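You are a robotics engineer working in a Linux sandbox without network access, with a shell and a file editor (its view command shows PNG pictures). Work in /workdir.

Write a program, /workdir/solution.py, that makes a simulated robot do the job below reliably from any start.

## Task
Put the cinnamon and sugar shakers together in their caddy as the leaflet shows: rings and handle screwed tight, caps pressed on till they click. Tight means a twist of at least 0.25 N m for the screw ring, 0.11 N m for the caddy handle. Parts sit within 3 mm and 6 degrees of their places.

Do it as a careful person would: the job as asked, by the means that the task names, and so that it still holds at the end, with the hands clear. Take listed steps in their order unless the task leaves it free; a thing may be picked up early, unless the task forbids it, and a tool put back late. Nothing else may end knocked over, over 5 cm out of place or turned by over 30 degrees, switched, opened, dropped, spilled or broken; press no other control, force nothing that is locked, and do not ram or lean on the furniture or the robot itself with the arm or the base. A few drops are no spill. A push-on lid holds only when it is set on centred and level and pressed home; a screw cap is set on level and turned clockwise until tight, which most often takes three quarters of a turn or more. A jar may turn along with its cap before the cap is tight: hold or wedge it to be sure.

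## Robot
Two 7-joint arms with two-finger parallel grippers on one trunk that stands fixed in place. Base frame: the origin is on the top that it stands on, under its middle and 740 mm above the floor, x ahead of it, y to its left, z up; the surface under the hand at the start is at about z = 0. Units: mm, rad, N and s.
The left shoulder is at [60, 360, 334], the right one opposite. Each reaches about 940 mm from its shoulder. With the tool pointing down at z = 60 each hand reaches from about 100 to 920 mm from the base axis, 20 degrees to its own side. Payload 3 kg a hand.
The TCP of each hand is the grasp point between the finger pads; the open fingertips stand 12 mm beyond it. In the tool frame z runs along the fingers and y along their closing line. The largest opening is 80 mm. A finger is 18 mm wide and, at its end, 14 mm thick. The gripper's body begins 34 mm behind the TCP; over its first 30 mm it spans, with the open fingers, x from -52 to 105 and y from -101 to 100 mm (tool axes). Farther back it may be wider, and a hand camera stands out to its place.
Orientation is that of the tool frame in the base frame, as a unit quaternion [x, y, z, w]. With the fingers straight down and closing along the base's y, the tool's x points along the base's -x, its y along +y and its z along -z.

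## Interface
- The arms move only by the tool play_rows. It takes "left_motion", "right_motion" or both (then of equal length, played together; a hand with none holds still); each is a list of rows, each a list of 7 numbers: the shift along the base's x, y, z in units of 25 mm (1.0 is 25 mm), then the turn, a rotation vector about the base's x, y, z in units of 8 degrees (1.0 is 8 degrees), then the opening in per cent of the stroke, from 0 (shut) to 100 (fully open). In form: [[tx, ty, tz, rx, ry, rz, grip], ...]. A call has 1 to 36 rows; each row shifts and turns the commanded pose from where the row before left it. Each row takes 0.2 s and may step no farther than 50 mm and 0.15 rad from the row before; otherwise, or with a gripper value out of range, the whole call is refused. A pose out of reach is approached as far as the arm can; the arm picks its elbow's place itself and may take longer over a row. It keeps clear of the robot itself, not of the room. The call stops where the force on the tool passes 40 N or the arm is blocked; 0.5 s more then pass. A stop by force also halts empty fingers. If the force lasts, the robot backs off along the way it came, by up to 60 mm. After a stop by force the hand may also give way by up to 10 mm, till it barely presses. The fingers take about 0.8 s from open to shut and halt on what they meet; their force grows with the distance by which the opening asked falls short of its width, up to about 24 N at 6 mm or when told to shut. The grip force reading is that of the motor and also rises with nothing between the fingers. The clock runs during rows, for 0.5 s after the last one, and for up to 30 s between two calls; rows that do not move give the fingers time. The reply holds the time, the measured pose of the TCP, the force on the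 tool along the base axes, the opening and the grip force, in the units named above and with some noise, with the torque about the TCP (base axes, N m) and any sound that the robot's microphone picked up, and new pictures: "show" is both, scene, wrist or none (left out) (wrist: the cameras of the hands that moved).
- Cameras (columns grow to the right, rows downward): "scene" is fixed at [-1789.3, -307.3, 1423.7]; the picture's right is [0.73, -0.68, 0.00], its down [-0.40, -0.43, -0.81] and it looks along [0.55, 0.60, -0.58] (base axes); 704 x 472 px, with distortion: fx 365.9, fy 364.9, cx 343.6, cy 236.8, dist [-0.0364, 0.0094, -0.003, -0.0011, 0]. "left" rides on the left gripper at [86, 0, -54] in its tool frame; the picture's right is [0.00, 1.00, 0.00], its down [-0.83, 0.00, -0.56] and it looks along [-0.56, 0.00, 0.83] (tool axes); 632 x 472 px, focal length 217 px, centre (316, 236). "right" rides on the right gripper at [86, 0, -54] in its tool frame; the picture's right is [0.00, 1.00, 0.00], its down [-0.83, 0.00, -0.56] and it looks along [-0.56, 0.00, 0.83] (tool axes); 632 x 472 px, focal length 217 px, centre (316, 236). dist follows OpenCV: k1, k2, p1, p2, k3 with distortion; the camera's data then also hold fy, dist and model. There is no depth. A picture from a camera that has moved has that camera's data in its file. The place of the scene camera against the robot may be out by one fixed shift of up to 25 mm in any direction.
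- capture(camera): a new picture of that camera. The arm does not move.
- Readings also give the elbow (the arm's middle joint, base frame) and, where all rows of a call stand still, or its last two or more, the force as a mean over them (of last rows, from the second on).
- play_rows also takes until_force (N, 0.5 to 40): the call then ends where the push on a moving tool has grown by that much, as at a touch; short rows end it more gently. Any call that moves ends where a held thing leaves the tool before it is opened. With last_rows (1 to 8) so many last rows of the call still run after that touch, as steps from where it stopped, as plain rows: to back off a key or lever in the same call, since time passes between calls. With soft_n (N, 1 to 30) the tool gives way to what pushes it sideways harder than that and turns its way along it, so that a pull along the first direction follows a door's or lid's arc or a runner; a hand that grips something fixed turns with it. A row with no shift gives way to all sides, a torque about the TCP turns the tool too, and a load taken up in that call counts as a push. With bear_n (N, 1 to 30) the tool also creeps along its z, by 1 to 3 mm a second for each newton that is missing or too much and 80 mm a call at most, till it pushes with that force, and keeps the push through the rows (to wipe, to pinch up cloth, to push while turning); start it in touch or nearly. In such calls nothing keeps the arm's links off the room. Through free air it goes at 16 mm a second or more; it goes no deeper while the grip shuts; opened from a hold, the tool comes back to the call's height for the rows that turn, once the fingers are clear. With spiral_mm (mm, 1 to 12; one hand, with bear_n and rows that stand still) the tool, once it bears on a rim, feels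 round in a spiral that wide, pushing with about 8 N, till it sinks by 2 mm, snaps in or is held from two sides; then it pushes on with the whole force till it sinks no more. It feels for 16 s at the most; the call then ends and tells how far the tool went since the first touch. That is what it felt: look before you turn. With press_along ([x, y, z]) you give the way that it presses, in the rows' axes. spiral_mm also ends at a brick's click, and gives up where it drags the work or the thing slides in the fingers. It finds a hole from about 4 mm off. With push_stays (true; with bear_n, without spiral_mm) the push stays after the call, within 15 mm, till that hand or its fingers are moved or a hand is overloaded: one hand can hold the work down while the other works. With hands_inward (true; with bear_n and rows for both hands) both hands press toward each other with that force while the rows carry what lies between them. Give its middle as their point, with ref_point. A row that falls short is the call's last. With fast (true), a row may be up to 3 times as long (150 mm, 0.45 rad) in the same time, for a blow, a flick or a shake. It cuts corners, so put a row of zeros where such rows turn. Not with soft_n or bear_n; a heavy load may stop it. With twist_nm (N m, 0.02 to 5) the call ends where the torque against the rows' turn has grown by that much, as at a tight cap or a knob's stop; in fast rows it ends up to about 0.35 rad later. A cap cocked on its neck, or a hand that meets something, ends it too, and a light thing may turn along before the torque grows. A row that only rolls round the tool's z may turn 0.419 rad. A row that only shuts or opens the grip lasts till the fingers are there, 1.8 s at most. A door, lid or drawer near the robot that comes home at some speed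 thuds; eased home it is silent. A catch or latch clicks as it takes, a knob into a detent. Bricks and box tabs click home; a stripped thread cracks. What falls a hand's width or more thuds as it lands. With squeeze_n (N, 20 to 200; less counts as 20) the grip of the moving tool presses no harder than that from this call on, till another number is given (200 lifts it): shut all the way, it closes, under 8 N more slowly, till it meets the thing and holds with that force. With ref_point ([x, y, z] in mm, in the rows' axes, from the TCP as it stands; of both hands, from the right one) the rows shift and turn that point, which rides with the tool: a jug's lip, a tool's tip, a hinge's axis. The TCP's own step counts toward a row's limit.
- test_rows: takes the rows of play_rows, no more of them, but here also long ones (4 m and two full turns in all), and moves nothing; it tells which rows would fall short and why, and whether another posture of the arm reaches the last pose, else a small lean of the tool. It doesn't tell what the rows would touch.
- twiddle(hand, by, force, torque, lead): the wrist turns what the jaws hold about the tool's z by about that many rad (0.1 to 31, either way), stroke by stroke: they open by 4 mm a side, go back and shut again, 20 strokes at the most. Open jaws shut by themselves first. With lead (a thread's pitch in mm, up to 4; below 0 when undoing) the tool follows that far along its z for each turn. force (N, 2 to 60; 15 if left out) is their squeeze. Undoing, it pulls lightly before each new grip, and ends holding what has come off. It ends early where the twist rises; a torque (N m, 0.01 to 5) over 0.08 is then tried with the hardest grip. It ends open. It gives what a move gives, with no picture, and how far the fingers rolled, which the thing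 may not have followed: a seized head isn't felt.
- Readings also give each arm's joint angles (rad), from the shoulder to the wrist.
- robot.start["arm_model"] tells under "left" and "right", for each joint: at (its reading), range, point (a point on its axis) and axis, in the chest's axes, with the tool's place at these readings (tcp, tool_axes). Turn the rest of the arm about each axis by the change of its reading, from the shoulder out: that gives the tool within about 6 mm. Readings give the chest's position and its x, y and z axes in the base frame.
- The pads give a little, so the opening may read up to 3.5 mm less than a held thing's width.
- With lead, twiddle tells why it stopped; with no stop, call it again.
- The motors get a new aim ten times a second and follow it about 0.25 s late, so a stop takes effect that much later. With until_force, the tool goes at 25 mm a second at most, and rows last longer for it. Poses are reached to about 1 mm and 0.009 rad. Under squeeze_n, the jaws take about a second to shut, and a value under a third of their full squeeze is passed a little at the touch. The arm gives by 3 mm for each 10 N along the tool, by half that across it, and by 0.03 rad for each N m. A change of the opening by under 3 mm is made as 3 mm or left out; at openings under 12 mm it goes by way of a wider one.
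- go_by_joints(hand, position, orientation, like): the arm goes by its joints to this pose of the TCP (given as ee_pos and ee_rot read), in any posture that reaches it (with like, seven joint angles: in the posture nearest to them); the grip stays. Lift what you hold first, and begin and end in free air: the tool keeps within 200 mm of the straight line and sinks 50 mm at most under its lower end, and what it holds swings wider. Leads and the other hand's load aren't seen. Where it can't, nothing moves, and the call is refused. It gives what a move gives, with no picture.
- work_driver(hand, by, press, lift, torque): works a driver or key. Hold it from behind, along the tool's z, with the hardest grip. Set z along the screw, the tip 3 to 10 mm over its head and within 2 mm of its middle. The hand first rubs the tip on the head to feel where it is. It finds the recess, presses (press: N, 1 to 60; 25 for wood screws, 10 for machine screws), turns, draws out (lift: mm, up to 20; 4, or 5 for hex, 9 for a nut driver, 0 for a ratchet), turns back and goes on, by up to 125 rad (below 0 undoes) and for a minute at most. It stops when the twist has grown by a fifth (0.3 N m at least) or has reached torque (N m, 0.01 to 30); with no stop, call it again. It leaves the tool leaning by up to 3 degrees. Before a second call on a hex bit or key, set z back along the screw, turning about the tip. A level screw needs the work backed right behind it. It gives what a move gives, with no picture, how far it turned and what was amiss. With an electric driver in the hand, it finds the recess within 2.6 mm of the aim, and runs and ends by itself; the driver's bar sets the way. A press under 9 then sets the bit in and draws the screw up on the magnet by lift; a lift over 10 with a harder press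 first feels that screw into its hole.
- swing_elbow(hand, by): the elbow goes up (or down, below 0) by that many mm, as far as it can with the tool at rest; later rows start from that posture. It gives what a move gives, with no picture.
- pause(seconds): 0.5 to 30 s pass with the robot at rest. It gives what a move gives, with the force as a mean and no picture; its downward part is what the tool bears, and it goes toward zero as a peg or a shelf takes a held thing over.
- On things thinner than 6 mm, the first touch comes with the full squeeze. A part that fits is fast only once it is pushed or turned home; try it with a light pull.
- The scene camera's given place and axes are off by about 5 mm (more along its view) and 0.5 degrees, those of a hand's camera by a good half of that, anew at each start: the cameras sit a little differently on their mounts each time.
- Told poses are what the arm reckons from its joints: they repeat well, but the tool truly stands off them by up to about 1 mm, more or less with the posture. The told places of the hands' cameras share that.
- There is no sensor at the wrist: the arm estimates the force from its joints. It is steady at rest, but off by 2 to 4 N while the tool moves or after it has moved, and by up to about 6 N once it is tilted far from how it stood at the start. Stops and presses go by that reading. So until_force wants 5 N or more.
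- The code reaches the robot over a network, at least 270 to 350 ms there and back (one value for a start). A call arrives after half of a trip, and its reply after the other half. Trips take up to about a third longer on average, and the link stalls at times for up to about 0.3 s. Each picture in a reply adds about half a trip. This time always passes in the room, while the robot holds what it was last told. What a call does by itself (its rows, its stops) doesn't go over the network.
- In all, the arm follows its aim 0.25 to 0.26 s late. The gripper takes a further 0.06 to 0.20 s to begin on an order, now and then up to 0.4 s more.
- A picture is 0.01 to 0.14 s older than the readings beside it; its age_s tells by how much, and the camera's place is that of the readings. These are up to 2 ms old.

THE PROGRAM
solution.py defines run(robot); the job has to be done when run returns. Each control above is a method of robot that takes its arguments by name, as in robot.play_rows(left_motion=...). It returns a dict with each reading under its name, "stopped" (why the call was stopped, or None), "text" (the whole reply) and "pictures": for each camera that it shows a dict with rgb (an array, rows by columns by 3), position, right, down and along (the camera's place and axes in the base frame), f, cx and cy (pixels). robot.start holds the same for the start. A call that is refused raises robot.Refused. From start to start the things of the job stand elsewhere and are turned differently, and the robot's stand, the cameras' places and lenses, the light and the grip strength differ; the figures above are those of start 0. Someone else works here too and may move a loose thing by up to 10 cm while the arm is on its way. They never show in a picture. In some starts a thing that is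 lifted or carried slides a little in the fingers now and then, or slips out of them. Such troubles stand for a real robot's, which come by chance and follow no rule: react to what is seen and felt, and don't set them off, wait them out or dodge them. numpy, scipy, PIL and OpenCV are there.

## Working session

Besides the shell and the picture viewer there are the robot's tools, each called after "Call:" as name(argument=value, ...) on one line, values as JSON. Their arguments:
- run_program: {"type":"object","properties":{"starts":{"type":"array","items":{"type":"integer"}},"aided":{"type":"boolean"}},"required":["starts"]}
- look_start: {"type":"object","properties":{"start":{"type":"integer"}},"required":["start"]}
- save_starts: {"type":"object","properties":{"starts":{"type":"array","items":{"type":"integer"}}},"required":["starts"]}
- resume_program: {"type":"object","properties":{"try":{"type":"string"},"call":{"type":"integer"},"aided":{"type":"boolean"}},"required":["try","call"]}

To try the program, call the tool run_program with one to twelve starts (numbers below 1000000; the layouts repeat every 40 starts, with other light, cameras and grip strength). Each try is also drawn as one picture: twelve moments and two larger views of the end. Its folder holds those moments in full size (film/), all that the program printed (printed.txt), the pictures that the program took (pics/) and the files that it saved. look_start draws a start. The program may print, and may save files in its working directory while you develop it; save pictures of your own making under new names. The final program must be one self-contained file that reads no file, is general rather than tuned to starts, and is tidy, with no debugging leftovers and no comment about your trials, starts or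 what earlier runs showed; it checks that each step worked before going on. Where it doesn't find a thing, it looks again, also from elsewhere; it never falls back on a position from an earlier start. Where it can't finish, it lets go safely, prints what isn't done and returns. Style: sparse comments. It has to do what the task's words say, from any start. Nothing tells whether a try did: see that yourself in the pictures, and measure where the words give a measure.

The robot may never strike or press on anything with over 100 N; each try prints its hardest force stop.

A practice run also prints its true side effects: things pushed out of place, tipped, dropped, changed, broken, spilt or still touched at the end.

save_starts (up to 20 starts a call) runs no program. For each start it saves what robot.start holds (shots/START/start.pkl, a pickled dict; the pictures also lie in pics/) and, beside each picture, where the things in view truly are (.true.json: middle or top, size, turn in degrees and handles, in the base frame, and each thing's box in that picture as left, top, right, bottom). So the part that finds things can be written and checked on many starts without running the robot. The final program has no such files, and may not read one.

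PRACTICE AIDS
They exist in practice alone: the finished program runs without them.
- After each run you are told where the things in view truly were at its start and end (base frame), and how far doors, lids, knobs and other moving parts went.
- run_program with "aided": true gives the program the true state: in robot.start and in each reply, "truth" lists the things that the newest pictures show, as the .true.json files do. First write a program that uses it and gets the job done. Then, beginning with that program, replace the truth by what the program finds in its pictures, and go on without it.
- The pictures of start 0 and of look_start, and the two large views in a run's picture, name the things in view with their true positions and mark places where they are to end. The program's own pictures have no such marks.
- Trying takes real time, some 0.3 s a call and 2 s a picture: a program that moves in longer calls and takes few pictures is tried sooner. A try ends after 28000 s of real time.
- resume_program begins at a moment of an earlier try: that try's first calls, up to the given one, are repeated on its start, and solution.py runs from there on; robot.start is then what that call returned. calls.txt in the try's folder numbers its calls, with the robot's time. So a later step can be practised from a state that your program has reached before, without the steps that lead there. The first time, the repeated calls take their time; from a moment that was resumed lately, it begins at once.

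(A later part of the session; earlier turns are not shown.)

```bash
cd /workdir && cat src/e_look.py
```

```text
# ---------------------------------------------------------------- looking about

PARTS = {JAR: ("cinnamon shaker", "sugar shaker"), SIEVE: ("gold sieve", "silver sieve"),
         RING: ("first ring", "second ring"), CAP: ("brown cap", "white cap")}
NAMES = {CADDY: ("caddy",), HOLDER: ("holder",), **PARTS}
SCANS = (((110, 340, 570), (-350, -120)), ((230, 460, 720), (-560, -240, 0)))
CAMERA = np.array([86., 0., -54.])


class Looker:
    """Keeps the picture of the room up to date."""

    def __init__(self, robot):
        self.robot, self.readings = robot, dict(robot.start)
        self.hands = [Hand(robot, side, self.readings) for side in ("left", "right")]
        self.room = Room()
        self.things = self.room.things
        self.planner = Planner(self.room, self.hands)
        self.lost, self.unsure = [], set()

    def withdraw(self, hand, other=None):
        """Raise the empty hand to where it may go by its joints."""
        if hand.pose[2] < (395 if hand.pose[4] > .9 else 325):
            top = self.planner.ascent(Stance(hand, hand.pose, hand.q), hand.pose, other=other)
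            hand.move(raised(hand, hand.pose, 400)[0] if top is None else top)

    def park(self, hand):
        rest = self.planner.parked[hand]
        if norm(hand.pose[:3] - rest.pose[:3]) > 20:
            self.withdraw(hand)
            if not hand.jump(rest.pose, rest.q):
                hand.move(moved(hand.pose, 60 * UP), rest.pose)

    def take_stance(self, stance, pose, opening, skip=(), other=None):
        """Bring the empty hand to the pose, from which it can go on to the stance."""
        hand = stance.hand
        top = self.planner.ascent(stance, pose, skip, other)
        if top is None:
            top = self.planner.thorough().ascent(stance, pose, skip, other)
        if top is None:
            return False
        if other is None:
            self.park(self.planner.other(hand))
        self.withdraw(hand)
        q, _ = hand.arm.solve(top[None], stance.guess(top[None]))
        hand.grip = opening
        if not (hand.jump(top, q[0]) and hand.can_follow(pose, stance.pose)):
            return False
        hand.travel(pose)
        return True

    def scan(self, lines):
        """Views of the table from high above, along lines at these y for the left and the right hand."""
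        views = []
        for hand, ys in zip(self.hands, lines):
            poses = []
            for count, y in enumerate(ys):
                for x, z, tilt in ((390, 380, 24), (230, 350, 34))[::-1 if count % 2 else 1]:
                    pose = np.array([x, y, z, 0, rad(tilt)])
                    poses.append(moved(pose, -axes(pose) @ CAMERA))
            self.park(self.planner.other(hand))
            self.withdraw(hand)
            top = moved(poses[0], 50 * UP)
            if hand.jump(top, hand.arm.solve(top[None])[0][0]):
                for pose in poses:
                    hand.move(pose, step=48)
                    views.append(hand.look())
        return views

    def pirouette(self, hand, middle):
        """Views all round from one place, which show how the camera sits on its mount."""
        side = np.sign(hand.arm.base[1])
        for x, z in ((320, 200), (280, 200), (360, 200), (280, 290)):
            point = np.array([x, side * min(side * middle + 60, 60), z])
            poses = np.array([[*point, hand.arm.bearing(point) + side * turn, 0] for turn in (1.5, 0, -1.5, -3)])
            stance = Stance(hand, poses[0], hand.arm.solve(poses[:1])[0][0])
            if self.planner.is_clear(stance, poses, 80., 10) and self.take_stance(stance, poses[0], 80.):
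                return [hand.look() for pose in poses if not hand.move(pose, turn=.145)]
        return []

    def overlook(self, point, yaws=None):
        """A view from above the point, if a hand can get there."""
        for height in (205, 280):
            stances = [stance for hand in self.hands for stance in self.planner.stances(
                hand, np.r_[point[:2], height], [0], 80., step=rad(30), yaws=yaws)]
            for stance in sorted(stances, key=lambda s: s.cost + abs(s.q[6]))[:3]:
                if self.take_stance(stance, stance.pose, 80.):
                    return [stance.hand.look()]
        return []

    def survey(self):
        """Find and name all the things, and chart what else stands on the table."""
        for hand in self.hands:
            hand.travel(np.r_[hand.pose[:2], max(380, hand.pose[2]), hand.pose[3:]])
        kinds = [kind for kind, names in NAMES.items() for _ in names]
        views = self.scan(SCANS[0])
        found = identify(views, kinds)
        if not found:
            raise Trouble("the parts are not to be seen")
        for foot, yaw in find_leaflets(bare_table(views, with_handle(found))):
            self.room.add_leaflet(foot, yaw)
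        for hand in self.hands[::-1]:
            views += self.pirouette(hand, np.mean([thing.pos[1] for thing in found]))
        calibrate(views, self.hands, with_handle(found))
        found = identify(views, kinds)
        calibrate(views, self.hands, with_handle(found))
        tints = {thing: warmth(views, thing) for thing in found}
        for lines in SCANS[::-1]:
            missing = list((Counter(kinds) - Counter(thing.kind for thing in tints)).elements())
            if missing:
                more = self.scan(lines)
                tints.update({thing: warmth(more, thing) for thing in identify(more, missing, tints)})
                views += more
        for kind, names in NAMES.items():
            alike = sorted((thing for thing in tints if thing.kind is kind), key=tints.get, reverse=True)
            if len(alike) < len(names):
                raise Trouble(f"the {' or the '.join(names)} is not to be seen")
            for thing, name in zip(alike, names):
                thing.name = name
        self.things.update({thing.name: thing for thing in with_handle(tints)})
        self.room.mark_clutter(bare_table(views, self.things.values()))
        self.read_labels(views)

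    def read_labels(self, views):
        """Turn the caddy's x toward the sugar's well."""
        caddy = self.things["caddy"]
        evidence = label_side(views, caddy, self.things.values())
        for yaw in caddy.yaw + rad([90, -90, 55, -55, 125, -125]):
            if abs(evidence) < .7:
                evidence += label_side(self.overlook(caddy.pos - 120 * heading(yaw), yaw + rad([0, -25, 25])),
                                       caddy, self.things.values())
        log("labels", evidence)
        if abs(evidence) < .2:
            raise Trouble("the caddy's labels are not to be seen")
        caddy.yaw += np.pi * (evidence < 0)

    def group(self, thing):
        """The thing and all that rests on it."""
        return [thing] + [other for other in self.things.values() if other.rests_on(thing)]

    def pin(self, view, thing):
        """Put the thing's place right by the view; False if it is not there."""
        if not pinpoint(view, self.group(thing), self.things.values(), 15. if thing.kind.block else 9.):
            return False
        for part in self.planner.tower(thing):
            part.pos = np.r_[thing.pos[:2], part.pos[2]]
        return True

    def follow(self, view, thing, around=None, fallen=False):
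        """Search the view for a thing that has gone elsewhere on the table."""
        group = self.group(thing)
        if thing.kind is CADDY and len(group) > 1:
            return pinpoint(view, group, self.things.values(), 110.)
        around = thing.middle if around is None else around
        match = seek(view, thing, self.room, around, thing.kind.rests if fallen else ())
        if match and thing.kind.block:
            mover(group)([*(match.pos - thing.pos)[:2], wrap(2 * (match.yaw - thing.yaw)) / 2])
        elif match:
            thing.pos, thing.yaw, thing.pitch = match.pos, match.yaw, match.pitch
        return match is not None

    def regain(self, view, thing, around=None):
        """Search the view for a thing that has gone elsewhere together with what it rests on."""
        return self.follow(view, thing.base, around) and self.pin(view, thing)

    def review(self, view, but):
        """Follow the other things that the view shows to have been moved."""
        for thing in self.things.values():
            if thing.on is None and thing is not but and norm(thing.pos - view.position) < 400:
                score, count = likeness(view, thing, self.things.values())
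                if count > 55 and score < .3:
                    log("doubt", thing.name, round(score, 2), count)
                    self.follow(view, thing)

    def spot(self, hand, thing):
        """Look at the thing and put its place right; False if it is not where it was."""
        view = hand.look()
        if thing in self.unsure:
            self.unsure.remove(thing)
            self.follow(view, thing, fallen=True)
        there = self.pin(view, thing)
        if not (there or (self.regain(view, thing) if thing.on else self.follow(view, thing, fallen=True))):
            self.lost.append(thing)
        self.review(view, thing.base)
        return there

    def inspect(self, hand, under):
        """Look at the part in hand and at its seat; False if the view shows that the seat is not there."""
        view = hand.look()
        measure_load(view, hand)
        hidden = sum(len(view.trace(thing, self.things.values())[0]) for thing in self.group(under)) < 30
        return hidden or self.pin(view, under) or self.regain(view, under)

    def search_views(self, point):
        """Views from above the point, from round about, then of the whole table, each with the point it shows best."""
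        for shift in (0, *circle(130, 0, 4)):
            yield from ((view, point + shift) for view in self.overlook(point + shift))
        for lines in SCANS:
            yield from ((view, view.position * [1, 1, 0]) for view in self.scan(lines))

    def find_lost(self):
        """Look for what has gone missing: in its seat, if it has one, and on the table."""
        while self.lost:
            thing = self.lost.pop()
            under = thing.on
            for view, around in self.search_views(thing.middle):
                if under and (self.pin(view, thing) or self.regain(view, thing, around)):
                    break
                thing.on = None
                if len(self.group(thing)) == 1 or not under:
                    if self.follow(view, thing, around, fallen=True):
                        self.unsure.add(thing)
                        break
                thing.on = under
            else:
                raise Trouble(f"the {thing.name} is not to be found")
```

```bash
cd /workdir && cat src/f_job.py
```

```text
# ---------------------------------------------------------------- the job

class Job(Looker):
    @staticmethod
    def seat(part, under):
        """The part as it is to stand on the other."""
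        foot = np.r_[under.pos[:2], part.kind.seat]
        if part.kind is JAR:
            foot += (1 if part.name.startswith("sugar") else -1) * WELL_OFFSET * heading(under.yaw)
        return Thing(part.name, part.kind, foot, on=under)

    def goals(self, part, place, avoid):
        """Lists of ways to set the part down, the best first: in its place, stood up on the table, or as it lies."""
        direct = [[self.seat(part, place.on) if place.on else place]] if place else []
        if place and not part.pitch:
            return direct
        shapes = [part.righted(part.pos)] + [part] * bool(part.pitch)
        aside = [[replace(shape, pos=spot + shape.pos * UP) for spot in self.planner.free_spots(part, avoid)]
                 for shape in shapes]
        return direct + aside[1:] if part.kind is HANDLE else aside

    def approach(self, part, choices, failed):
        """Hover over the part in a stance from which it can be brought to one of the goals, the earlier lists first."""
        for goals, planner in product(choices, (self.planner, self.planner.thorough())):
            for goal in goals[:6 if planner is self.planner else 2]:
                for _, take, put in islice(planner.transfers(part, goal), 16):
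                    if sum(norm((take.pose - pose) * [1, 1, 1, 30, 30]) < 10 for pose in failed) > 1:
                        continue
                    way = planner.route(take, put, part, goal)
                    if (way and self.take_stance(take, backed(take.pose, 70.), jaw_widths(part)[1])
                            and take.hand.can_follow(take.pose, *way[:-1:len(way) // 10 + 1], way[-1], put.pose)):
                        return take, put, goal, way
        return None

    def bring(self, part, place=None, avoid=(), depth=0):
        """Take the part and set it in its place or, without one, aside. A fallen part is stood up first."""
        detours, failed = depth, []
        for _ in range(20):
            self.find_lost()
            choices, upright = self.goals(part, place, avoid), not part.pitch
            try:
                plan = self.approach(part, choices, failed)
                if not plan:
                    detours += 1
                    if detours > 5 or not choices[0] or not self.make_way(part, choices[0][0], depth + 1):
                        break
                elif self.grasp(part, plan[0]) and self.deliver(part, *plan[1:]) and (upright or part.on):
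                    return
            except Trouble as trouble:
                print(f"Trying again with the {part.name}: {trouble}")
                failed += [hand.load.taken if hand.load else hand.pose for hand in self.hands]
                self.recover()
        raise Trouble(f"the {part.name} could not be brought to its place")

    def make_way(self, part, goal, depth):
        """Do something about a part that cannot be brought to the goal from where it is; False if nothing helps."""
        if self.clear_for(part, goal, depth):
            return True
        if goal.on and part.kind is not HANDLE:
            self.bring(part, depth=depth)
            return True
        return not part.on and self.drag_out(part)

    def clear_for(self, part, goal, depth):
        """Move the loose parts aside that keep the hand from bringing this one to the goal."""
        bare = self.planner.without([t for t in self.planner.loose() if t is not part])
        options = []
        for cost, take, put in bare.transfers(part, goal):
            poses = np.array([take.pose, put.pose, backed(take.pose, 40.)])
            points = placed(hand_points(jaw_widths(part)[1]), poses).reshape(-1, 3)
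            in_way = self.planner.in_way(points, part)
            if in_way:
                options.append((cost + 6 * len(in_way), in_way, points))
        _, in_way, points = min(options, key=first_item, default=(0, [], None))
        for thing in in_way:
            self.bring(thing, avoid=np.vstack([points, goal.pos + goal.outline()]), depth=depth)
        return bool(in_way)

    def drag_out(self, part):
        """Slide a part out of a corner where no hand can take it properly."""
        for stance, end, opening in self.planner.thorough().drags(part):
            hand, expected = stance.hand, part.pos
            if self.take_stance(stance, backed(stance.pose, 70.), opening):
                if self.spot(hand, part) and norm(part.pos - expected) < 6:
                    self.reach_in(hand, moved(stance.pose, part.pos - expected))
                    hand.jaws(0)
                    hand.move(moved(end, part.pos - expected), step=5)
                    part.pos = (expected + hand.pose[:3] - stance.pose[:3]) * [1, 1, 0]
                    self.let_go(hand, opening)
                    self.spot(hand, part)
                return True
        return False

    @staticmethod
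    def reach_in(hand, pose):
        """Go the last stretch along the fingers, gently."""
        hand.travel(backed(pose, 45.))
        if (hand.move(pose, step=5, until_force=8) and hand.move(pose, step=2, until_force=8)
                and norm(hand.tcp - pose[:3]) > 2):
            raise Trouble("the fingers met something on their way")

    @staticmethod
    def close_on(hand, name, width):
        if abs(hand.jaws(0) + 1 - width) > 3.5:
            raise Trouble(f"the jaws missed the {name} and stand {hand.opening:.0f} mm apart")

    @staticmethod
    def let_go(hand, opening):
        hand.jaws(opening)
        hand.move(backed(hand.pose, 70.), step=18)

    def grasp(self, part, take):
        """Look once more, then close the jaws on the part; False if it has gone elsewhere."""
        hand, expected = take.hand, copy(part)
        if not self.spot(hand, part) or part.pitch != expected.pitch:
            return False
        width, opening = jaw_widths(part)
        shift = np.subtract(*[self.planner.grip_point(thing, take.pose[4]) for thing in (part, expected)])
        turned = wrap(part.yaw - expected.yaw) if part.kind.block or part.lying else 0.
        pose = moved(take.pose, shift, turned)
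        if (norm(shift) > 12 or abs(turned) > .15 or not self.planner.thorough().is_clear(
                take, [backed(pose, 70.), pose], opening, skip=self.planner.tower(part) + [part])):
            return False
        self.reach_in(hand, pose)
        self.close_on(hand, part.name, width)
        hand.settle(1)
        hand.load = Load.of(part, hand.pose)
        part.on = None
        return True

    @staticmethod
    def unload(hand, goal):
        """Note that the part has left the hand: into a seat, if it was over one, or else onto the table."""
        load, part, hand.load = hand.load, hand.load.part, None
        landed = load.landed(hand.pose)
        part.pos, part.yaw, part.pitch = landed.pos, landed.yaw, landed.pitch
        for place in (load.origin, goal):
            if place.on and norm((part.pos - place.pos)[:2]) < 15:
                part.pos, part.pitch, part.on = place.pos.copy(), 0., place.on

    def check_load(self, hand, goal):
        """Keep track of the part in hand, and make sure that it is still there."""
        part = hand.load.part
        part.pos = hand.tcp + hand.tool @ hand.load.foot
        if hand.opening < .8 * jaw_widths(hand.load.origin)[0] - 2:
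            self.unload(hand, goal)
            self.lost.append(part)
            raise Trouble("it slipped out of the fingers")

    def carry(self, hand, goal, *poses, step=24):
        stopped = hand.move(*poses, step=step, turn=.1)
        self.check_load(hand, goal)
        if stopped or norm(hand.tcp - poses[-1][:3]) > 15:
            raise Trouble(stopped or "the way is out of reach")

    def deliver(self, part, put, goal, way):
        """Carry the part along the way and set it down; True if it is then seen to stand there."""
        hand, under = put.hand, goal.on
        self.carry(hand, goal, np.r_[hand.pose[:2], way[0][2:]], step=10)
        self.carry(hand, goal, *way[1:])
        for _ in range(3):
            if under:
                part.pitch = 0.
                if not self.inspect(hand, under) or norm(self.seat(part, under).pos - goal.pos) > 15:
                    break
                goal = self.seat(part, under)
            if self.lower(hand, goal, put.pose):
                self.release(hand, goal)
                return self.spot(hand, part) and (not under or norm(part.pos - self.seat(part, under).pos) < 4)
            self.carry(hand, goal, np.r_[hand.pose[:2], max(way[-1][2], hand.pose[2] + 20), hand.pose[3:]], step=12)
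            self.carry(hand, goal, np.r_[way[-1][:2], hand.pose[2:]], step=12)
        self.lost.append(under)
        raise Trouble(f"it finds no seat on the {under.name}")

    @staticmethod
    def touch_down(hand, pose, enough):
        """Sink toward a little under the pose till the load touches; twice, should it stop above that height."""
        for _ in range(2):
            if hand.tcp[2] > enough:
                hand.move(moved(pose, -6 * UP), step=1.6, until_force=6, free=False)
                log("touch", hand.tcp - pose[:3])

    def lower(self, hand, goal, stance_pose):
        """Lower the load until it touches; True if it is then in its seat."""
        kind, pose = goal.kind, hand.load.pose(goal.pos, *stance_pose[3:])
        entry = kind.entry if goal.on else 6
        above = np.r_[pose[:2], max(hand.pose[2], pose[2] + entry + 7), pose[3:]]
        self.carry(hand, goal, above, step=14)
        hand.settle(1)
        hand.move(above, moved(pose, (entry + 6) * UP), step=4, until_force=8, free=False)
        self.check_load(hand, goal)
        caught = pose[2] + min(entry / 2, 4.5)
        pose[2] = min(pose[2], Load.of(hand.load.origin, hand.load.taken).pose(goal.pos, *pose[3:])[2])
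        self.touch_down(hand, pose, caught)
        self.check_load(hand, goal)
        if goal.on and hand.tcp[2] > caught:
            if kind is HANDLE:
                return self.tap_round(hand, goal, pose)
            hand.still(3, bear_n=8, spiral_mm=4, press_along=[0, 0, -1])
            hand.settle(1)
            log("felt", hand.tcp - pose[:3])
            self.check_load(hand, goal)
        return not goal.on or pose[2] - 3 < hand.tcp[2] < caught

    def tap_round(self, hand, goal, pose):
        """Tap the handle's foot on the stud at places round about, till it sinks over it."""
        top = hand.tcp[2]
        for shift in np.vstack([circle(1.1 * lap, 0, 6 * lap) for lap in (1, 2, 3, 4)]):
            hand.move(np.r_[hand.pose[:2], top + 3, pose[3:]], np.r_[pose[:2] + shift[:2], top + 3, pose[3:]],
                      step=5, free=False)
            self.touch_down(hand, np.r_[hand.pose[:2], top - HANDLE.entry, pose[3:]], top + 1)
            self.check_load(hand, goal)
            if abs(top - HANDLE.entry - hand.tcp[2]) < 2:
                return True
        return False

    def release(self, hand, goal):
        part, opening = hand.load.part, jaw_widths(hand.load.origin)[1]
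        self.unload(hand, goal)
        self.let_go(hand, opening)
        if part.kind.rests and not part.on and not part.pitch:
            self.unsure.add(part)

    def put_back(self, hand):
        """Return the part in hand to where it was taken from."""
        load, origin = hand.load, hand.load.origin
        start, end = moved(hand.pose, 30 * UP), moved(load.pose(origin.pos, *load.taken[3:]), (origin.lift + 10) * UP)
        way = self.planner.thorough().carry(Stance(hand, hand.pose, hand.q), start, end, end, load)
        self.carry(hand, origin, *(way or [start, raised(hand, start, 300)[0], raised(hand, end, 300)[0], end]))
        self.lower(hand, origin, load.taken)
        self.release(hand, origin)
        self.spot(hand, load.part)

    def recover(self):
        """Set down whatever is held and draw the hands back, the one that lies flat last."""
        for hand in sorted(self.hands, key=lambda hand: hand.pose[4]):
            try:
                if hand.load:
                    return self.put_back(hand)
            except Trouble:
                if hand.load:
                    hand.move(moved(hand.pose, -hand.pose[2] * UP), step=4, until_force=6)
                    self.lost.append(hand.load.part)
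                    return self.release(hand, hand.load.origin)
            if hand.pose[2] < 200:
                hand.jaws(max(hand.grip, hand.opening + 16))
                hand.move(moved(hand.pose, 70 * UP) if hand.pose[4] > 1.1 else backed(hand.pose, 70.), step=18)

    def persist(self, step, *things):
        for tries_left in (2, 1, 0):
            try:
                self.find_lost()
                return step(*things)
            except Trouble as trouble:
                if not tries_left:
                    raise
                print(f"Trying again: {trouble}")
                self.recover()

    def place_caddy(self):
        """Both hands need room round the shakers later; move the caddy while it is empty."""
        caddy = self.things["caddy"]
        for _ in range(3):
            if self.planner.station_cost(caddy) + max(0, -caddy.pos[1] - 220) / 10 < 11:
                return
            stations = self.planner.stations(caddy)
            if not stations:
                return
            station, in_way = stations[0]
            outline = station.pos + 1.3 * station.outline()
            for thing in in_way:
                self.bring(thing, avoid=outline)
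            self.bring(caddy, station)

    def hover(self, stances, part, opening):
        """Take the first of the stances that can be reached, short of the part, and look at it."""
        for stance in stances[:4]:
            if self.take_stance(stance, backed(stance.pose, 70.), opening):
                expected = part.pos
                if not self.spot(stance.hand, part) or norm(part.pos - expected) > 12:
                    raise Trouble(f"the {part.name} is not where it was")
                return stance.hand, moved(stance.pose, part.pos - expected)
        raise Trouble(f"no hand can get at the {part.name}")

    def run_down(self, ring):
        """Spin the ring down its thread with one hand, till the shaker turns along."""
        run = self.planner.sweep(ring, self.planner.tower(ring)) or []
        hand, start = self.hover(run[:1], ring, 68.)
        window, turned = run[0].pose[3] - run[-1].pose[3], 0.
        self.reach_in(hand, start)
        while turned < rad(640):
            top = moved(start, -min(4.5, RING_PITCH * turned / (2 * np.pi)) * UP)
            hand.travel(top, turn=.145)
            self.close_on(hand, ring.name, RING.width)
            hand.move(moved(top, -1.5 * UP), moved(top, -(1.5 + RING_PITCH * window / (2 * np.pi)) * UP, -window),
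                      twist_nm=.5, free=False)
            turned += max(top[3] - hand.pose[3], rad(30))
            log("stroke", np.degrees(top[3] - hand.pose[3]).round(), hand.read("ft_torque"))
            hand.jaws(68)
        self.let_go(hand, 68)
        ring.pos[2] = RING_HOME
        if not self.spot(hand, ring):
            raise Trouble("the ring does not sit on its shaker")

    def tighten(self, ring):
        """Hold the shaker with one hand and turn its ring tight with the other."""
        tower = self.planner.tower(ring)
        jar = next(t for t in tower if t.kind is JAR)
        duets = self.planner.duets(jar, tower)
        if not duets:
            for _, hold, run in self.planner.without(self.planner.loose()).duets(jar, tower)[:1]:
                points = placed(hand_points(72.), np.array([s.pose for s in (hold, *run)])).reshape(-1, 3)
                for thing in self.planner.in_way(points):
                    self.bring(thing, avoid=points)
            duets = self.planner.duets(jar, tower)
        for _, hold, run in duets[:6]:
            holder, turner = hold.hand, run[0].hand
            if not self.take_stance(hold, moved(hold.pose, 70 * UP), 76.):
                continue
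            if holder.move(hold.pose, step=5, until_force=9):
                holder.move(hold.pose, step=3, until_force=9)
            if (norm(holder.tcp - hold.pose[:3]) < 3
                    and self.take_stance(run[0], backed(run[0].pose, 70.), 70., tower, hold)):
                break
            holder.travel(moved(holder.pose, 70 * UP), step=18)
        else:
            raise Trouble("no room for both hands at the shaker")
        if turner.move(run[0].pose, step=5, until_force=9):
            turner.move(run[0].pose, step=3, until_force=9)
        self.close_on(holder, jar.name, JAR.width)
        tight = self.twist(ring, holder, turner, run)
        holder.jaws(76)
        turner.travel(backed(turner.pose, 70.), step=18)
        self.withdraw(turner, hold)
        self.park(turner)
        holder.travel(moved(holder.pose, 70 * UP), step=18)
        if not tight:
            raise Trouble("the ring does not come tight")

    def twist(self, ring, holder, turner, run):
        """Turn stroke by stroke; True once both arms have borne the twist of a tight ring."""
        def strain():
            return np.array([-holder.read("ft_torque")[2], turner.read("ft_torque")[2]])

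        proof = 0
        for _ in range(50):
            turner.travel(run[0].pose)
            self.close_on(turner, ring.name, RING.width)
            slack, twists = strain(), [-1, -1, -1]
            stopped = turner.move(run[-1].pose, turn=.02, twist_nm=.4, free=False)
            log("turn", np.degrees(run[0].pose[3] - turner.pose[3]).round(1), strain() - slack, bool(stopped))
            while stopped and turner.pose[3] > run[-1].pose[3] and max(twists[:-2]) - .03 < twists[-1] < .5:
                turner.move(moved(turner.pose, yaw=-rad(1.2)), free=False)
                twists.append((strain() - slack).mean())
                log("more", strain() - slack)
            borne = strain()
            turner.jaws(68)
            borne -= strain()
            log("released", borne)
            proof += int(borne.min() > .25 and borne.mean() > .3) + int(borne.min() > .32 and borne.mean() > .38)
            if proof > 1:
                return True
        return False

    def upright_stances(self, point, opening, skip):
        stances = [stance for hand in self.hands for stance in self.planner.stances(hand, point, [0], opening, skip)]
        return sorted(stances, key=lambda s: s.cost + abs(s.q[6] + .8) + 3 * (s.hand.pose[2] > 300))

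    def press(self, cap):
        """Push the cap home with the closed fingertips."""
        hand, pose = self.hover(self.upright_stances(cap.pos + 28 * UP, 0., self.planner.tower(cap)), cap, 60.)
        hand.jaws(0)
        hand.travel(moved(pose, 9 * UP), step=18)
        hand.move(moved(pose, -5 * UP), step=1.6, until_force=6, free=False)
        for depth in (6, 3, 3, 2):
            stopped = hand.move(moved(hand.pose, -depth * UP), step=1.5, free=False)
            log("press", hand.tcp, hand.read("wrist_force"), [h.heard_click for h in self.hands])
            if stopped or any(h.heard_click for h in self.hands):
                break
        hand.travel(moved(pose, 70 * UP), step=18)
        hand.jaws(60)
        if not (self.spot(hand, cap) and any(h.heard_click for h in self.hands)):
            raise Trouble(f"the {cap.name} has not clicked")

    def screw_handle(self, handle):
        """Run the handle down, then turn it tight while pressing the caddy onto the table."""
        hand, pose = self.hover(self.upright_stances(handle.pos + KNOB_HEIGHT * UP, 48., [handle]), handle, 48.)
        self.reach_in(hand, pose)
        any(hand.twiddle(by=30, force=15, torque=.14, lead=HANDLE_PITCH) for _ in range(3))
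        handle.pos[2], proof = HANDLE_HOME, 0
        for _ in range(8):
            hand.travel(np.r_[handle.pos + KNOB_HEIGHT * UP, pose[3:]])
            self.close_on(hand, handle.name, KNOB_WIDTH)
            hand.move(moved(hand.pose, -5 * UP), free=False)
            slack = hand.read("ft_torque")[2]
            for _ in range(5):
                if hand.read("ft_torque")[2] - slack < .3:
                    hand.move(moved(hand.pose, yaw=-rad(4)), free=False)
                    log("more", hand.read("ft_torque")[2] - slack, hand.read("wrist_force"))
            borne = hand.read("ft_torque")[2]
            hand.jaws(48)
            log("released", borne - hand.read("ft_torque")[2])
            proof += borne - hand.read("ft_torque")[2] > .2
            if proof > 1:
                break
        self.let_go(hand, 48)
        if not self.spot(hand, handle) or proof < 2:
            raise Trouble("the handle does not come tight")

    def assemble(self):
        self.survey()
        self.persist(self.place_caddy)
        things, caddy = self.things, self.things["caddy"]
        tops = [caddy, caddy]
        for kind, names in PARTS.items():
            for side, name in enumerate(names):
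                part = things[name]
                for hand in self.hands:
                    hand.heard_click = False
                self.bring(part, self.seat(part, tops[side]))
                tops[side] = part
                if kind is RING:
                    self.persist(self.run_down, part)
                elif kind is CAP:
                    self.persist(self.press, part)
            if kind is RING:
                for ring in tops:
                    self.persist(self.tighten, ring)
        self.bring(things["handle"], self.seat(things["handle"], caddy))
        self.persist(self.screw_handle, things["handle"])


def run(robot):
    job = Job(robot)
    try:
        job.assemble()
        print("The shakers stand assembled in their caddy.")
    except Trouble as trouble:
        print(f"Not finished: {trouble}")
        job.recover()
    for hand in job.hands:
        job.park(hand)
```

```bash
cd /workdir && cat src/b_eye.py
```

```text
# ---------------------------------------------------------------- seeing

def lookup(field, pixels):
    """The field's values at the pixels, and zero outside it."""
    count = pixels.size // 2
    block = np.zeros((count // 512 + 1, 512, 2), np.float32)
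    block.reshape(-1, 2)[:count] = pixels.reshape(-1, 2)
    values = cv2.remap(field, block, None, cv2.INTER_LINEAR, borderMode=cv2.BORDER_CONSTANT)
    return values.reshape(-1, *field.shape[2:])[:count].reshape(pixels.shape[:-1] + field.shape[2:])


def slopes(image):
    return [cv2.Scharr(image, cv2.CV_32F, *order, scale=1 / 32) for order in ((1, 0), (0, 1))]


def edge_field(gx, gy):
    """The cosine and sine of twice each edge's direction, fading where the edge is faint."""
    xx, xy, yy = (gx * gx).sum(2), (gx * gy).sum(2), (gy * gy).sum(2)
    return np.dstack([xx - yy, 2 * xy]) / (xx + yy + FAINT_EDGE ** 2)[..., None]


def doubled(normals):
    return np.stack([normals[..., 0] ** 2 - normals[..., 1] ** 2, 2 * normals[..., 0] * normals[..., 1]], -1)


FAINT_EDGE = .06
SURE = .42


class View:
    """A picture of a hand's camera, with its mount's error taken out."""

    def __init__(self, picture, hand):
        self.hand = hand
        self.told = np.array(picture["position"], float)
        self.axes = np.array([picture[axis] for axis in ("right", "down", "along")], float)
        self.focus, self.centre = picture["f"], np.array([picture["cx"], picture["cy"]]) - .5
        self.image = cv2.GaussianBlur(np.log(np.float32(picture["rgb"]) + 14), (0, 0), .6)
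        self.slopes = slopes(self.image)
        self.field = edge_field(*self.slopes)
        self.clear = np.zeros(self.image.shape[:2], np.uint8)
        self.clear[3:-3, 3:-3] = 1
        palm = np.mgrid[-30:24:2j, -110:110:2j, -34:-33].reshape(3, -1).T
        self.clear[int(self.project(hand.tcp + palm @ hand.tool.T)[:, 1].min()) - 3:] = 0
        for finger in finger_points(hand.opening):
            self.blank(hand.tcp + finger @ hand.tool.T)

    def blank(self, points):
        hull = cv2.convexHull(np.int32(self.project(points).round()))
        cv2.fillConvexPoly(self.clear, hull, 0)
        cv2.polylines(self.clear, [hull], True, 0, 9)

    def without(self, bodies):
        """A copy that leaves out these sets of points and all between them."""
        view = copy(self)
        view.clear = self.clear.copy()
        for points in bodies:
            view.blank(points)
        view.field = self.field * view.clear[..., None]
        return view

    @property
    def position(self):
        return self.told + self.hand.mount[:3] @ self.axes

    def project(self, points):
        local = (points - self.position) @ self.axes.T
        local = local + np.cross(local, self.hand.mount[3:])
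        return self.centre + self.focus * local[..., :2] / np.maximum(local[..., 2:], 1.)

    def shows(self, points):
        return lookup(self.clear, self.project(points)) > 0

    def trace(self, thing, others):
        """The thing's edges that show here: points in its own frame, and their normals in the picture."""
        points, tangents = thing.edges(self.position)
        world = thing.pos + points @ thing.frame.T
        keep = self.shows(world)
        for other in {thing, *others}:
            if keep.any():
                keep[keep] = ~other.hides(world[keep], self.position)
        along = self.project(world + tangents @ thing.frame.T)[keep] - self.project(world)[keep]
        return points[keep], along[:, ::-1] * [1, -1] / np.maximum(norm(along, axis=1, keepdims=True), 1e-6)

    def agreement(self, points, normals):
        """How well the picture's edges run through each of the points, from -1 to 1."""
        return (lookup(self.field, self.project(points)) * doubled(normals)).sum(-1)

    def match(self, points, normals, reach):
        """Where along each normal the nearest good edge lies, and how good it is."""
        offsets = np.arange(-reach - .5, reach + .6, .5)
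        pixels = self.project(points)[:, None] + offsets[:, None] * normals[:, None]
        gx, gy = (lookup(slope, pixels) for slope in self.slopes)
        nx, ny = normals.T[..., None, None]
        across, along = norm(gx * nx + gy * ny, axis=-1), norm(gy * nx - gx * ny, axis=-1)
        before, middle, after = across[:, :-2], across[:, 1:-1], across[:, 2:]
        worth = ((across ** 2 - along ** 2) / (across ** 2 + along ** 2 + FAINT_EDGE ** 2))[:, 1:-1]
        worth = np.maximum(worth, 0) * (middle >= before) * (middle > after)
        best = np.arange(len(points)), (worth * np.exp(-(offsets[1:-1] / reach) ** 2)).argmax(1)
        fine = (after - before)[best] / np.maximum((2 * middle - before - after)[best], 1e-6) / 4
        return (pixels[:, 1:-1][best] * normals).sum(1) + np.clip(fine, -.25, .25), worth[best]


def adjust(views, things, others, place, start, spread, reaches=(2.5, 1.5, 1.5)):
    """Fit the things' edges to the views by the numbers that place() applies; returns them."""
    values = start = np.array(start, float)
    for reach in reaches:
        place(values)
        pairs = []
        for view in views:
            for thing in things:
                points, normals = view.trace(thing, others)
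                if len(points) > 5:
                    target, worth = view.match(thing.pos + points @ thing.frame.T, normals, reach)
                    pairs.append((view, thing, points, normals, target, worth))
        if not pairs:
            break

        def misses(trial):
            place(trial)
            return np.concatenate([(view.project(thing.pos + points @ thing.frame.T) * normals).sum(1) - target
                                   for view, thing, points, normals, target, _ in pairs])

        miss, worth = misses(values), np.concatenate([pair[-1] for pair in pairs])
        jacobian = np.stack([(misses(values + step) - miss) / .01 for step in .01 * np.diag(spread)], 1)
        change = np.zeros(len(values))
        for _ in range(6):
            weight = worth / (1 + ((miss + jacobian @ change) / (.3 * reach)) ** 2) / 3
            change = -np.linalg.solve(jacobian.T * weight @ jacobian + np.eye(len(values)),
                                      jacobian.T * weight @ miss + (values - start) / spread)
        values = values + change * spread
    place(values)
    return values


def likeness(view, thing, others):
    """How well the view bears the thing out, and on how many points."""
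    points, normals = view.trace(thing, others)
    if len(points) < 8:
        return 0., 0
    world = thing.pos + points @ thing.frame.T
    target, worth = view.match(world, normals, 1.5)
    return np.mean(worth * np.exp(-((view.project(world) * normals).sum(1) - target) ** 2 / 2)), len(points)


def appraise(views, things, others):
    """The mean likeness in the views that show them, with a doubt against things seen only a little."""
    total, weight = 0., 10.
    for view in views:
        for thing in things:
            score, count = likeness(view, thing, others)
            share = count / (norm(view.position - thing.pos) / 300) ** 2
            total, weight = total + score * share, weight + share
    return total / weight


def nearest(views, point, count):
    """The closest views that show the point."""
    return sorted((view for view in views if view.shows(point)), key=lambda view: norm(view.position - point))[:count]


def mover(things):
    """A function that shifts things that stand together, and turns them about the first, from where they are now."""
    pivot, origins = things[0].middle, [(thing.pos, thing.yaw) for thing in things]

    def place(values):
        turn = spin(UP, values[2])
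        for thing, (pos, yaw) in zip(things, origins):
            thing.pos, thing.yaw = pivot + turn @ (pos - pivot) + [*values[:2], 0], yaw + values[2]

    return place


def locate(views, things, others, radius, turns=(0.,), room=None, step=1.5):
    """Shift things that stand together to where the views show them best, up to the radius away."""
    place = mover(things)
    ticks = np.linspace(-radius, radius, 2 * min(45, round(radius / step)) + 1).round(3)
    shifts = np.stack(np.meshgrid(ticks, ticks, 0), -1).reshape(-1, 3)
    if room:
        shifts = shifts[(room.gap(things[0].middle + shifts, room.things.values()) > 5) | ~shifts.any(1)]
    scores = np.zeros((len(turns), len(shifts)))
    for score, turn in zip(scores, turns):
        place([0, 0, turn])
        count = 30
        for view, thing in product(views, things):
            points, normals = view.trace(thing, others)
            score += view.agreement(thing.pos + points @ thing.frame.T + shifts[:, None], normals).sum(1)
            count += len(points)
        score /= count ** .7
    turn, shift = np.unravel_index(scores.argmax(), scores.shape)
    adjust(views, things, others, place, [*shifts[shift, :2], turns[turn]], np.array([2, 2, .04]))


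def pinpoint(view, things, others, radius=9.):
    """Put things that stand together where the view shows them; False if it does not show them near there."""
    place = mover(things)
    log("pinpoint?", things[0].name, things[0].pos)
    turns = rad(np.arange(-24, 25, 3)) if things[0].kind.block or things[0].lying else (0.,)
    locate([view], things, others, radius, turns)
    score = appraise([view], things, others)
    log("pinpoint", things[0].name, round(score, 2), things[0].pos)
    if score < SURE:
        place([0, 0, 0])
    return score >= SURE


def measure_load(view, hand):
    """Correct by the view how far the part has slid in the jaws."""
    load, part = hand.load, hand.load.part
    foot = load.foot

    def place(values):
        load.foot = foot + values[0] * np.cross((0, 1, 0), load.axis) + values[1] * load.axis
        part.pos = hand.tcp + hand.tool @ load.foot

    def score(values):
        place(values)
        return likeness(view, part, [])[0] - .08 * abs(values[0]) - min(.1, .02 * abs(values[1]))

    trials = np.mgrid[-1:1.1:.5, -part.kind.sag - 9:1.1:.5].reshape(2, -1).T
    values = adjust([view], [part], [], place, max(trials, key=score), np.array([.3, .5]))
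    log("load", part.name, round(likeness(view, part, [])[0], 2), values)
    if likeness(view, part, [])[0] < SURE:
        place(np.zeros(2))


def hoop(radius):
    """What the edge field of a circle looks like on the chart."""
    x, y = np.mgrid[-16:17, -16:17] * Room.CELL
    band = np.maximum(0, 1 - np.abs(np.hypot(x, y) - radius) / Room.CELL)
    return np.float32(doubled(heading(np.arctan2(x, y))) * band[..., None] / band.sum())


def votes(views, circles, window=np.s_[:, :]):
    """For each place on the table, how well the views show these circles (radius, z) over it."""
    total, weight = 0., 1e-3
    for view in views:
        for radius, z in circles:
            points = Room.CHART[window] + z * UP
            pixels = view.project(points)
            clear = np.float32(lookup(view.clear, pixels))
            field = edge_field(*slopes(lookup(view.image, pixels))) * clear[..., None]
            score = sum(cv2.filter2D(field[..., i], -1, hoop(radius)[..., i]) for i in (0, 1))
            steep = np.clip(1.4 - norm((points - view.position)[..., :2], axis=-1) / (view.position[2] - z + 100), 0, 1)
            total = total + cv2.dilate(score, np.ones((3, 3))) * steep
            weight = weight + cv2.blur(clear, (17, 17)) * steep
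    return total / (weight + .15 * len(circles))


def peaks(chart, count, apart=16):
    """The cells of the chart's highest peaks."""
    chart, cells = chart.copy(), []
    for _ in range(count):
        row, column = np.unravel_index(chart.argmax(), chart.shape)
        cells.append((row, column))
        cv2.circle(chart, (int(column), int(row)), int(apart / Room.CELL), -1., -1)
    return cells


CIRCLES = {JAR: ((22.6, 82),), SIEVE: ((24, 8), (17.6, 22)), RING: ((27.8, 15), (19.4, 15)), CAP: ((22, 16),),
           HOLDER: ((10, 30), (14, 143)), CADDY: ((WELL_RADIUS, 26),)}


def candidates(views, kind, count, around=None):
    """Things of the kind at the likeliest places on the table, or within a hand's reach of a point."""
    window = np.s_[:, :] if around is None else Room.window(around, 260)
    chart, places = votes(views, CIRCLES[kind], window), Room.CHART[window]
    yaws = np.zeros(chart.shape)
    if kind is CADDY:
        angles = rad(np.arange(0, 180, 3))
        cells = np.dstack(np.indices(chart.shape)[::-1])
        pairs = [np.minimum(*[lookup(np.float32(chart), cells + side * heading(angle)[1::-1] * WELL_OFFSET / Room.CELL)
                              for side in (-1, 1)]) for angle in angles]
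        chart, yaws = np.max(pairs, 0), angles[np.argmax(pairs, 0)]
    return [Thing("", kind, places[cell].copy(), yaws[cell]) for cell in peaks(chart, count)]


def with_handle(things):
    """The things, and the handle that stands in the holder among them."""
    return [*things] + [Thing("handle", HANDLE, thing.pos + HANDLE_STOWED * UP, on=thing)
                        for thing in things if thing.kind is HOLDER]


def identify(views, kinds, known=(), around=None):
    """The best matches on the table for a list of kinds, clear of each other and of the known things."""
    options = []
    for kind in dict.fromkeys(kinds):
        for thing in candidates(views, kind, 3 if kind.block else 7, around):
            group, close = with_handle([thing]), nearest(views, thing.pos + 20 * UP, 4)
            turns = {CADDY: rad([0, -3, 3]), HOLDER: rad(np.arange(0, 90, 5))}.get(kind, (0.,))
            locate(close, group, [*known, *group], 4.5, turns)
            options.append((appraise(close, group, [*known, *group]), thing))
    found, wanted = [], list(kinds)
    for score, thing in sorted(options, key=first_item, reverse=True):
        taken = [row for other in (*known, *found) for row in other.prisms()]
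        if score > SURE and thing.kind in wanted and prism_gap(thing.pos + thing.outline() * [1, 1, 0], taken).min() > -3:
            log("found", thing.pos, round(score, 2))
            found.append(thing)
            wanted.remove(thing.kind)
    return found


def seek(view, thing, room, around, rests):
    """The best-supported way in which the thing may stand or lie near a point, or None."""
    known = [other for other in room.things.values() if other.base is not thing]
    view = view.without(room.sheets + [other.pos + other.outline() for other in known])
    options = [] if thing.kind is HANDLE else identify([view], [thing.kind], known, around)
    trials = [match.laid(match.pos, np.pi) for match in options if 180 in thing.kind.rests]
    rough = copy(view)
    rough.field = cv2.GaussianBlur(view.field, (0, 0), 1.2)
    for pitch in rests:
        tiles = []
        for x, y, yaw in product((-100, 0, 100), (-100, 0, 100), range(0, 360, 30) if pitch < 180 else [0]):
            tiles.append(Thing(thing.name, thing.kind, around, rad(yaw)).laid(around + [x, y, 0], rad(pitch)))
            turns = rad(np.arange(-12, 13, 4 if thing.kind is HANDLE else 12))
            locate([rough], tiles[-1:], [], 51., turns if pitch < 180 else (0.,), room, step=3.)
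        for trial in sorted(tiles, key=lambda trial: -appraise([view], [trial], []))[:3]:
            trials += [trial, copy(trial)]
            mover(trials[-1:])([0, 0, np.pi])
    for trial in trials:
        locate([view], [trial], [], 9., rad(np.arange(-8, 9, 2)) if trial.lying else (0.,))
    options += trials
    ranked = []
    for option in options:
        score, count = likeness(view, option, [])
        log("seek", option.middle, np.degrees([option.yaw, option.pitch]).round(), round(score, 2), count)
        if score > SURE + .05 and count > 30 and room.gap(option.middle, room.things.values()) > 5:
            ranked.append(((score - SURE) * count, option))
    return max(ranked, key=first_item, default=(0, None))[1]


def colours(views, points, things):
    """The colour, as logarithms, at each of the points in each view that shows nearly all of them."""
    for view in views:
        shown = view.shows(points)
        for thing in things:
            shown &= ~thing.hides(points, view.position)
        if shown.mean() > .8:
            yield view, lookup(view.image, view.project(points))


def warmth(views, thing):
    """How much redder than blue its top is."""
    top = thing.pos + circle(9, thing.outline()[:, 2].max())
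    shades = [np.median(colour[:, 0] - colour[:, 2]) for _, colour in colours(nearest(views, thing.pos, 6), top, [])]
    return np.median(shades or [.5])


def bare_table(views, things):
    """For each place on the chart, the share of the views that show bare wood there."""
    samples = []
    for view in views:
        view = view.without(thing.pos + thing.outline() for thing in things)
        pixels = view.project(Room.CHART)
        red, green, blue = np.moveaxis(lookup(view.image, pixels), -1, 0)
        weight = lookup(view.clear, pixels) * (300 / norm(Room.CHART - view.position, axis=-1)) ** 3
        samples.append((view.hand, np.dstack([red - green, green - blue]), weight))
    near = prism_gap(Room.CHART, [row for thing in things for row in thing.prisms()]) < 50
    total, weights = .01, .02
    for hand, tint, weight in samples:
        wood = np.median(np.vstack([t[near & (w > .2)] for h, t, w in samples if h is hand]), axis=0)
        total = total + weight * (norm(tint - wood, axis=-1) < .45 * norm(wood))
        weights = weights + weight
    return total / weights


def find_leaflets(bare):
    """Foot and yaw of each leaflet: a long straight border at the back with wood before it and paper behind."""
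    border = np.minimum(np.roll(2 * bare - 1, 2, axis=0), np.roll(1 - 2 * bare, -2, axis=0))
    border = np.pad(np.float32(border), ((0, 0), (100, 0)))
    x, y = np.mgrid[-45:46, -110:111] * Room.CELL
    yaws, charts = rad(np.arange(-20, 21)), []
    for yaw in yaws:
        line = (np.abs(x * np.cos(yaw) + y * np.sin(yaw)) < 4) & (np.abs(y * np.cos(yaw) - x * np.sin(yaw)) < 210)
        charts.append(cv2.filter2D(border, -1, np.float32(line / line.sum()), borderType=cv2.BORDER_CONSTANT))
    best = np.max(charts, 0) * (np.abs(Room.CHART[:, :1, 0] - 470) < 140)
    log("leaflets", [best[cell] for cell in peaks(best, 2, 400)])
    return [(Room.CORNER + Room.CELL * np.array([row, column - 100, 0]), yaws[np.argmax(charts, 0)[row, column]])
            for row, column in peaks(best, 2, 400) if best[row, column] > .08]


def label_side(views, caddy, things):
    """Positive if the pale sugar label lies toward the caddy's +x, negative if not, small if it is not seen."""
    evidence = 0.
    for side in (1, -1):
        strip = np.mgrid[-8:70:4, -38.5:-38, 10:18:3].reshape(3, -1).T
        points = caddy.pos + strip * [side, side, 1] @ caddy.frame.T
        for view, colour in colours(views, points, things):
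            way = view.position - points.mean(0)
            facing = -side * caddy.frame[:, 1] @ way * 300 / norm(way) ** 2
            paler = np.median(colour[strip[:, 0] > 22, 2]) - np.median(colour[strip[:, 0] < 10, 2])
            if facing > .2:
                log("label", side, round(facing, 2), round(paler, 2))
                evidence += side * facing * np.clip(4 * paler - 1, -1, 1)
    return evidence


def calibrate(views, hands, things):
    """Find how the cameras sit on their mounts, together with the places of the things."""
    def place(values):
        for hand, mount in zip(hands, values[:12].reshape(2, 6)):
            hand.mount = mount
        for thing, (x, y, yaw) in zip(things, values[12:].reshape(-1, 3)):
            thing.pos, thing.yaw = np.array([x, y, thing.pos[2]]), yaw

    start = np.r_[np.zeros(12), np.ravel([[*thing.pos[:2], thing.yaw] for thing in things])]
    spread = np.r_[np.tile([3, 3, 4, .006, .006, .006], 2), np.tile([6, 6, .06], len(things))]
    adjust(views, things, things, place, start, spread, (6, 4, 3, 2, 1.5, 1.5))
```

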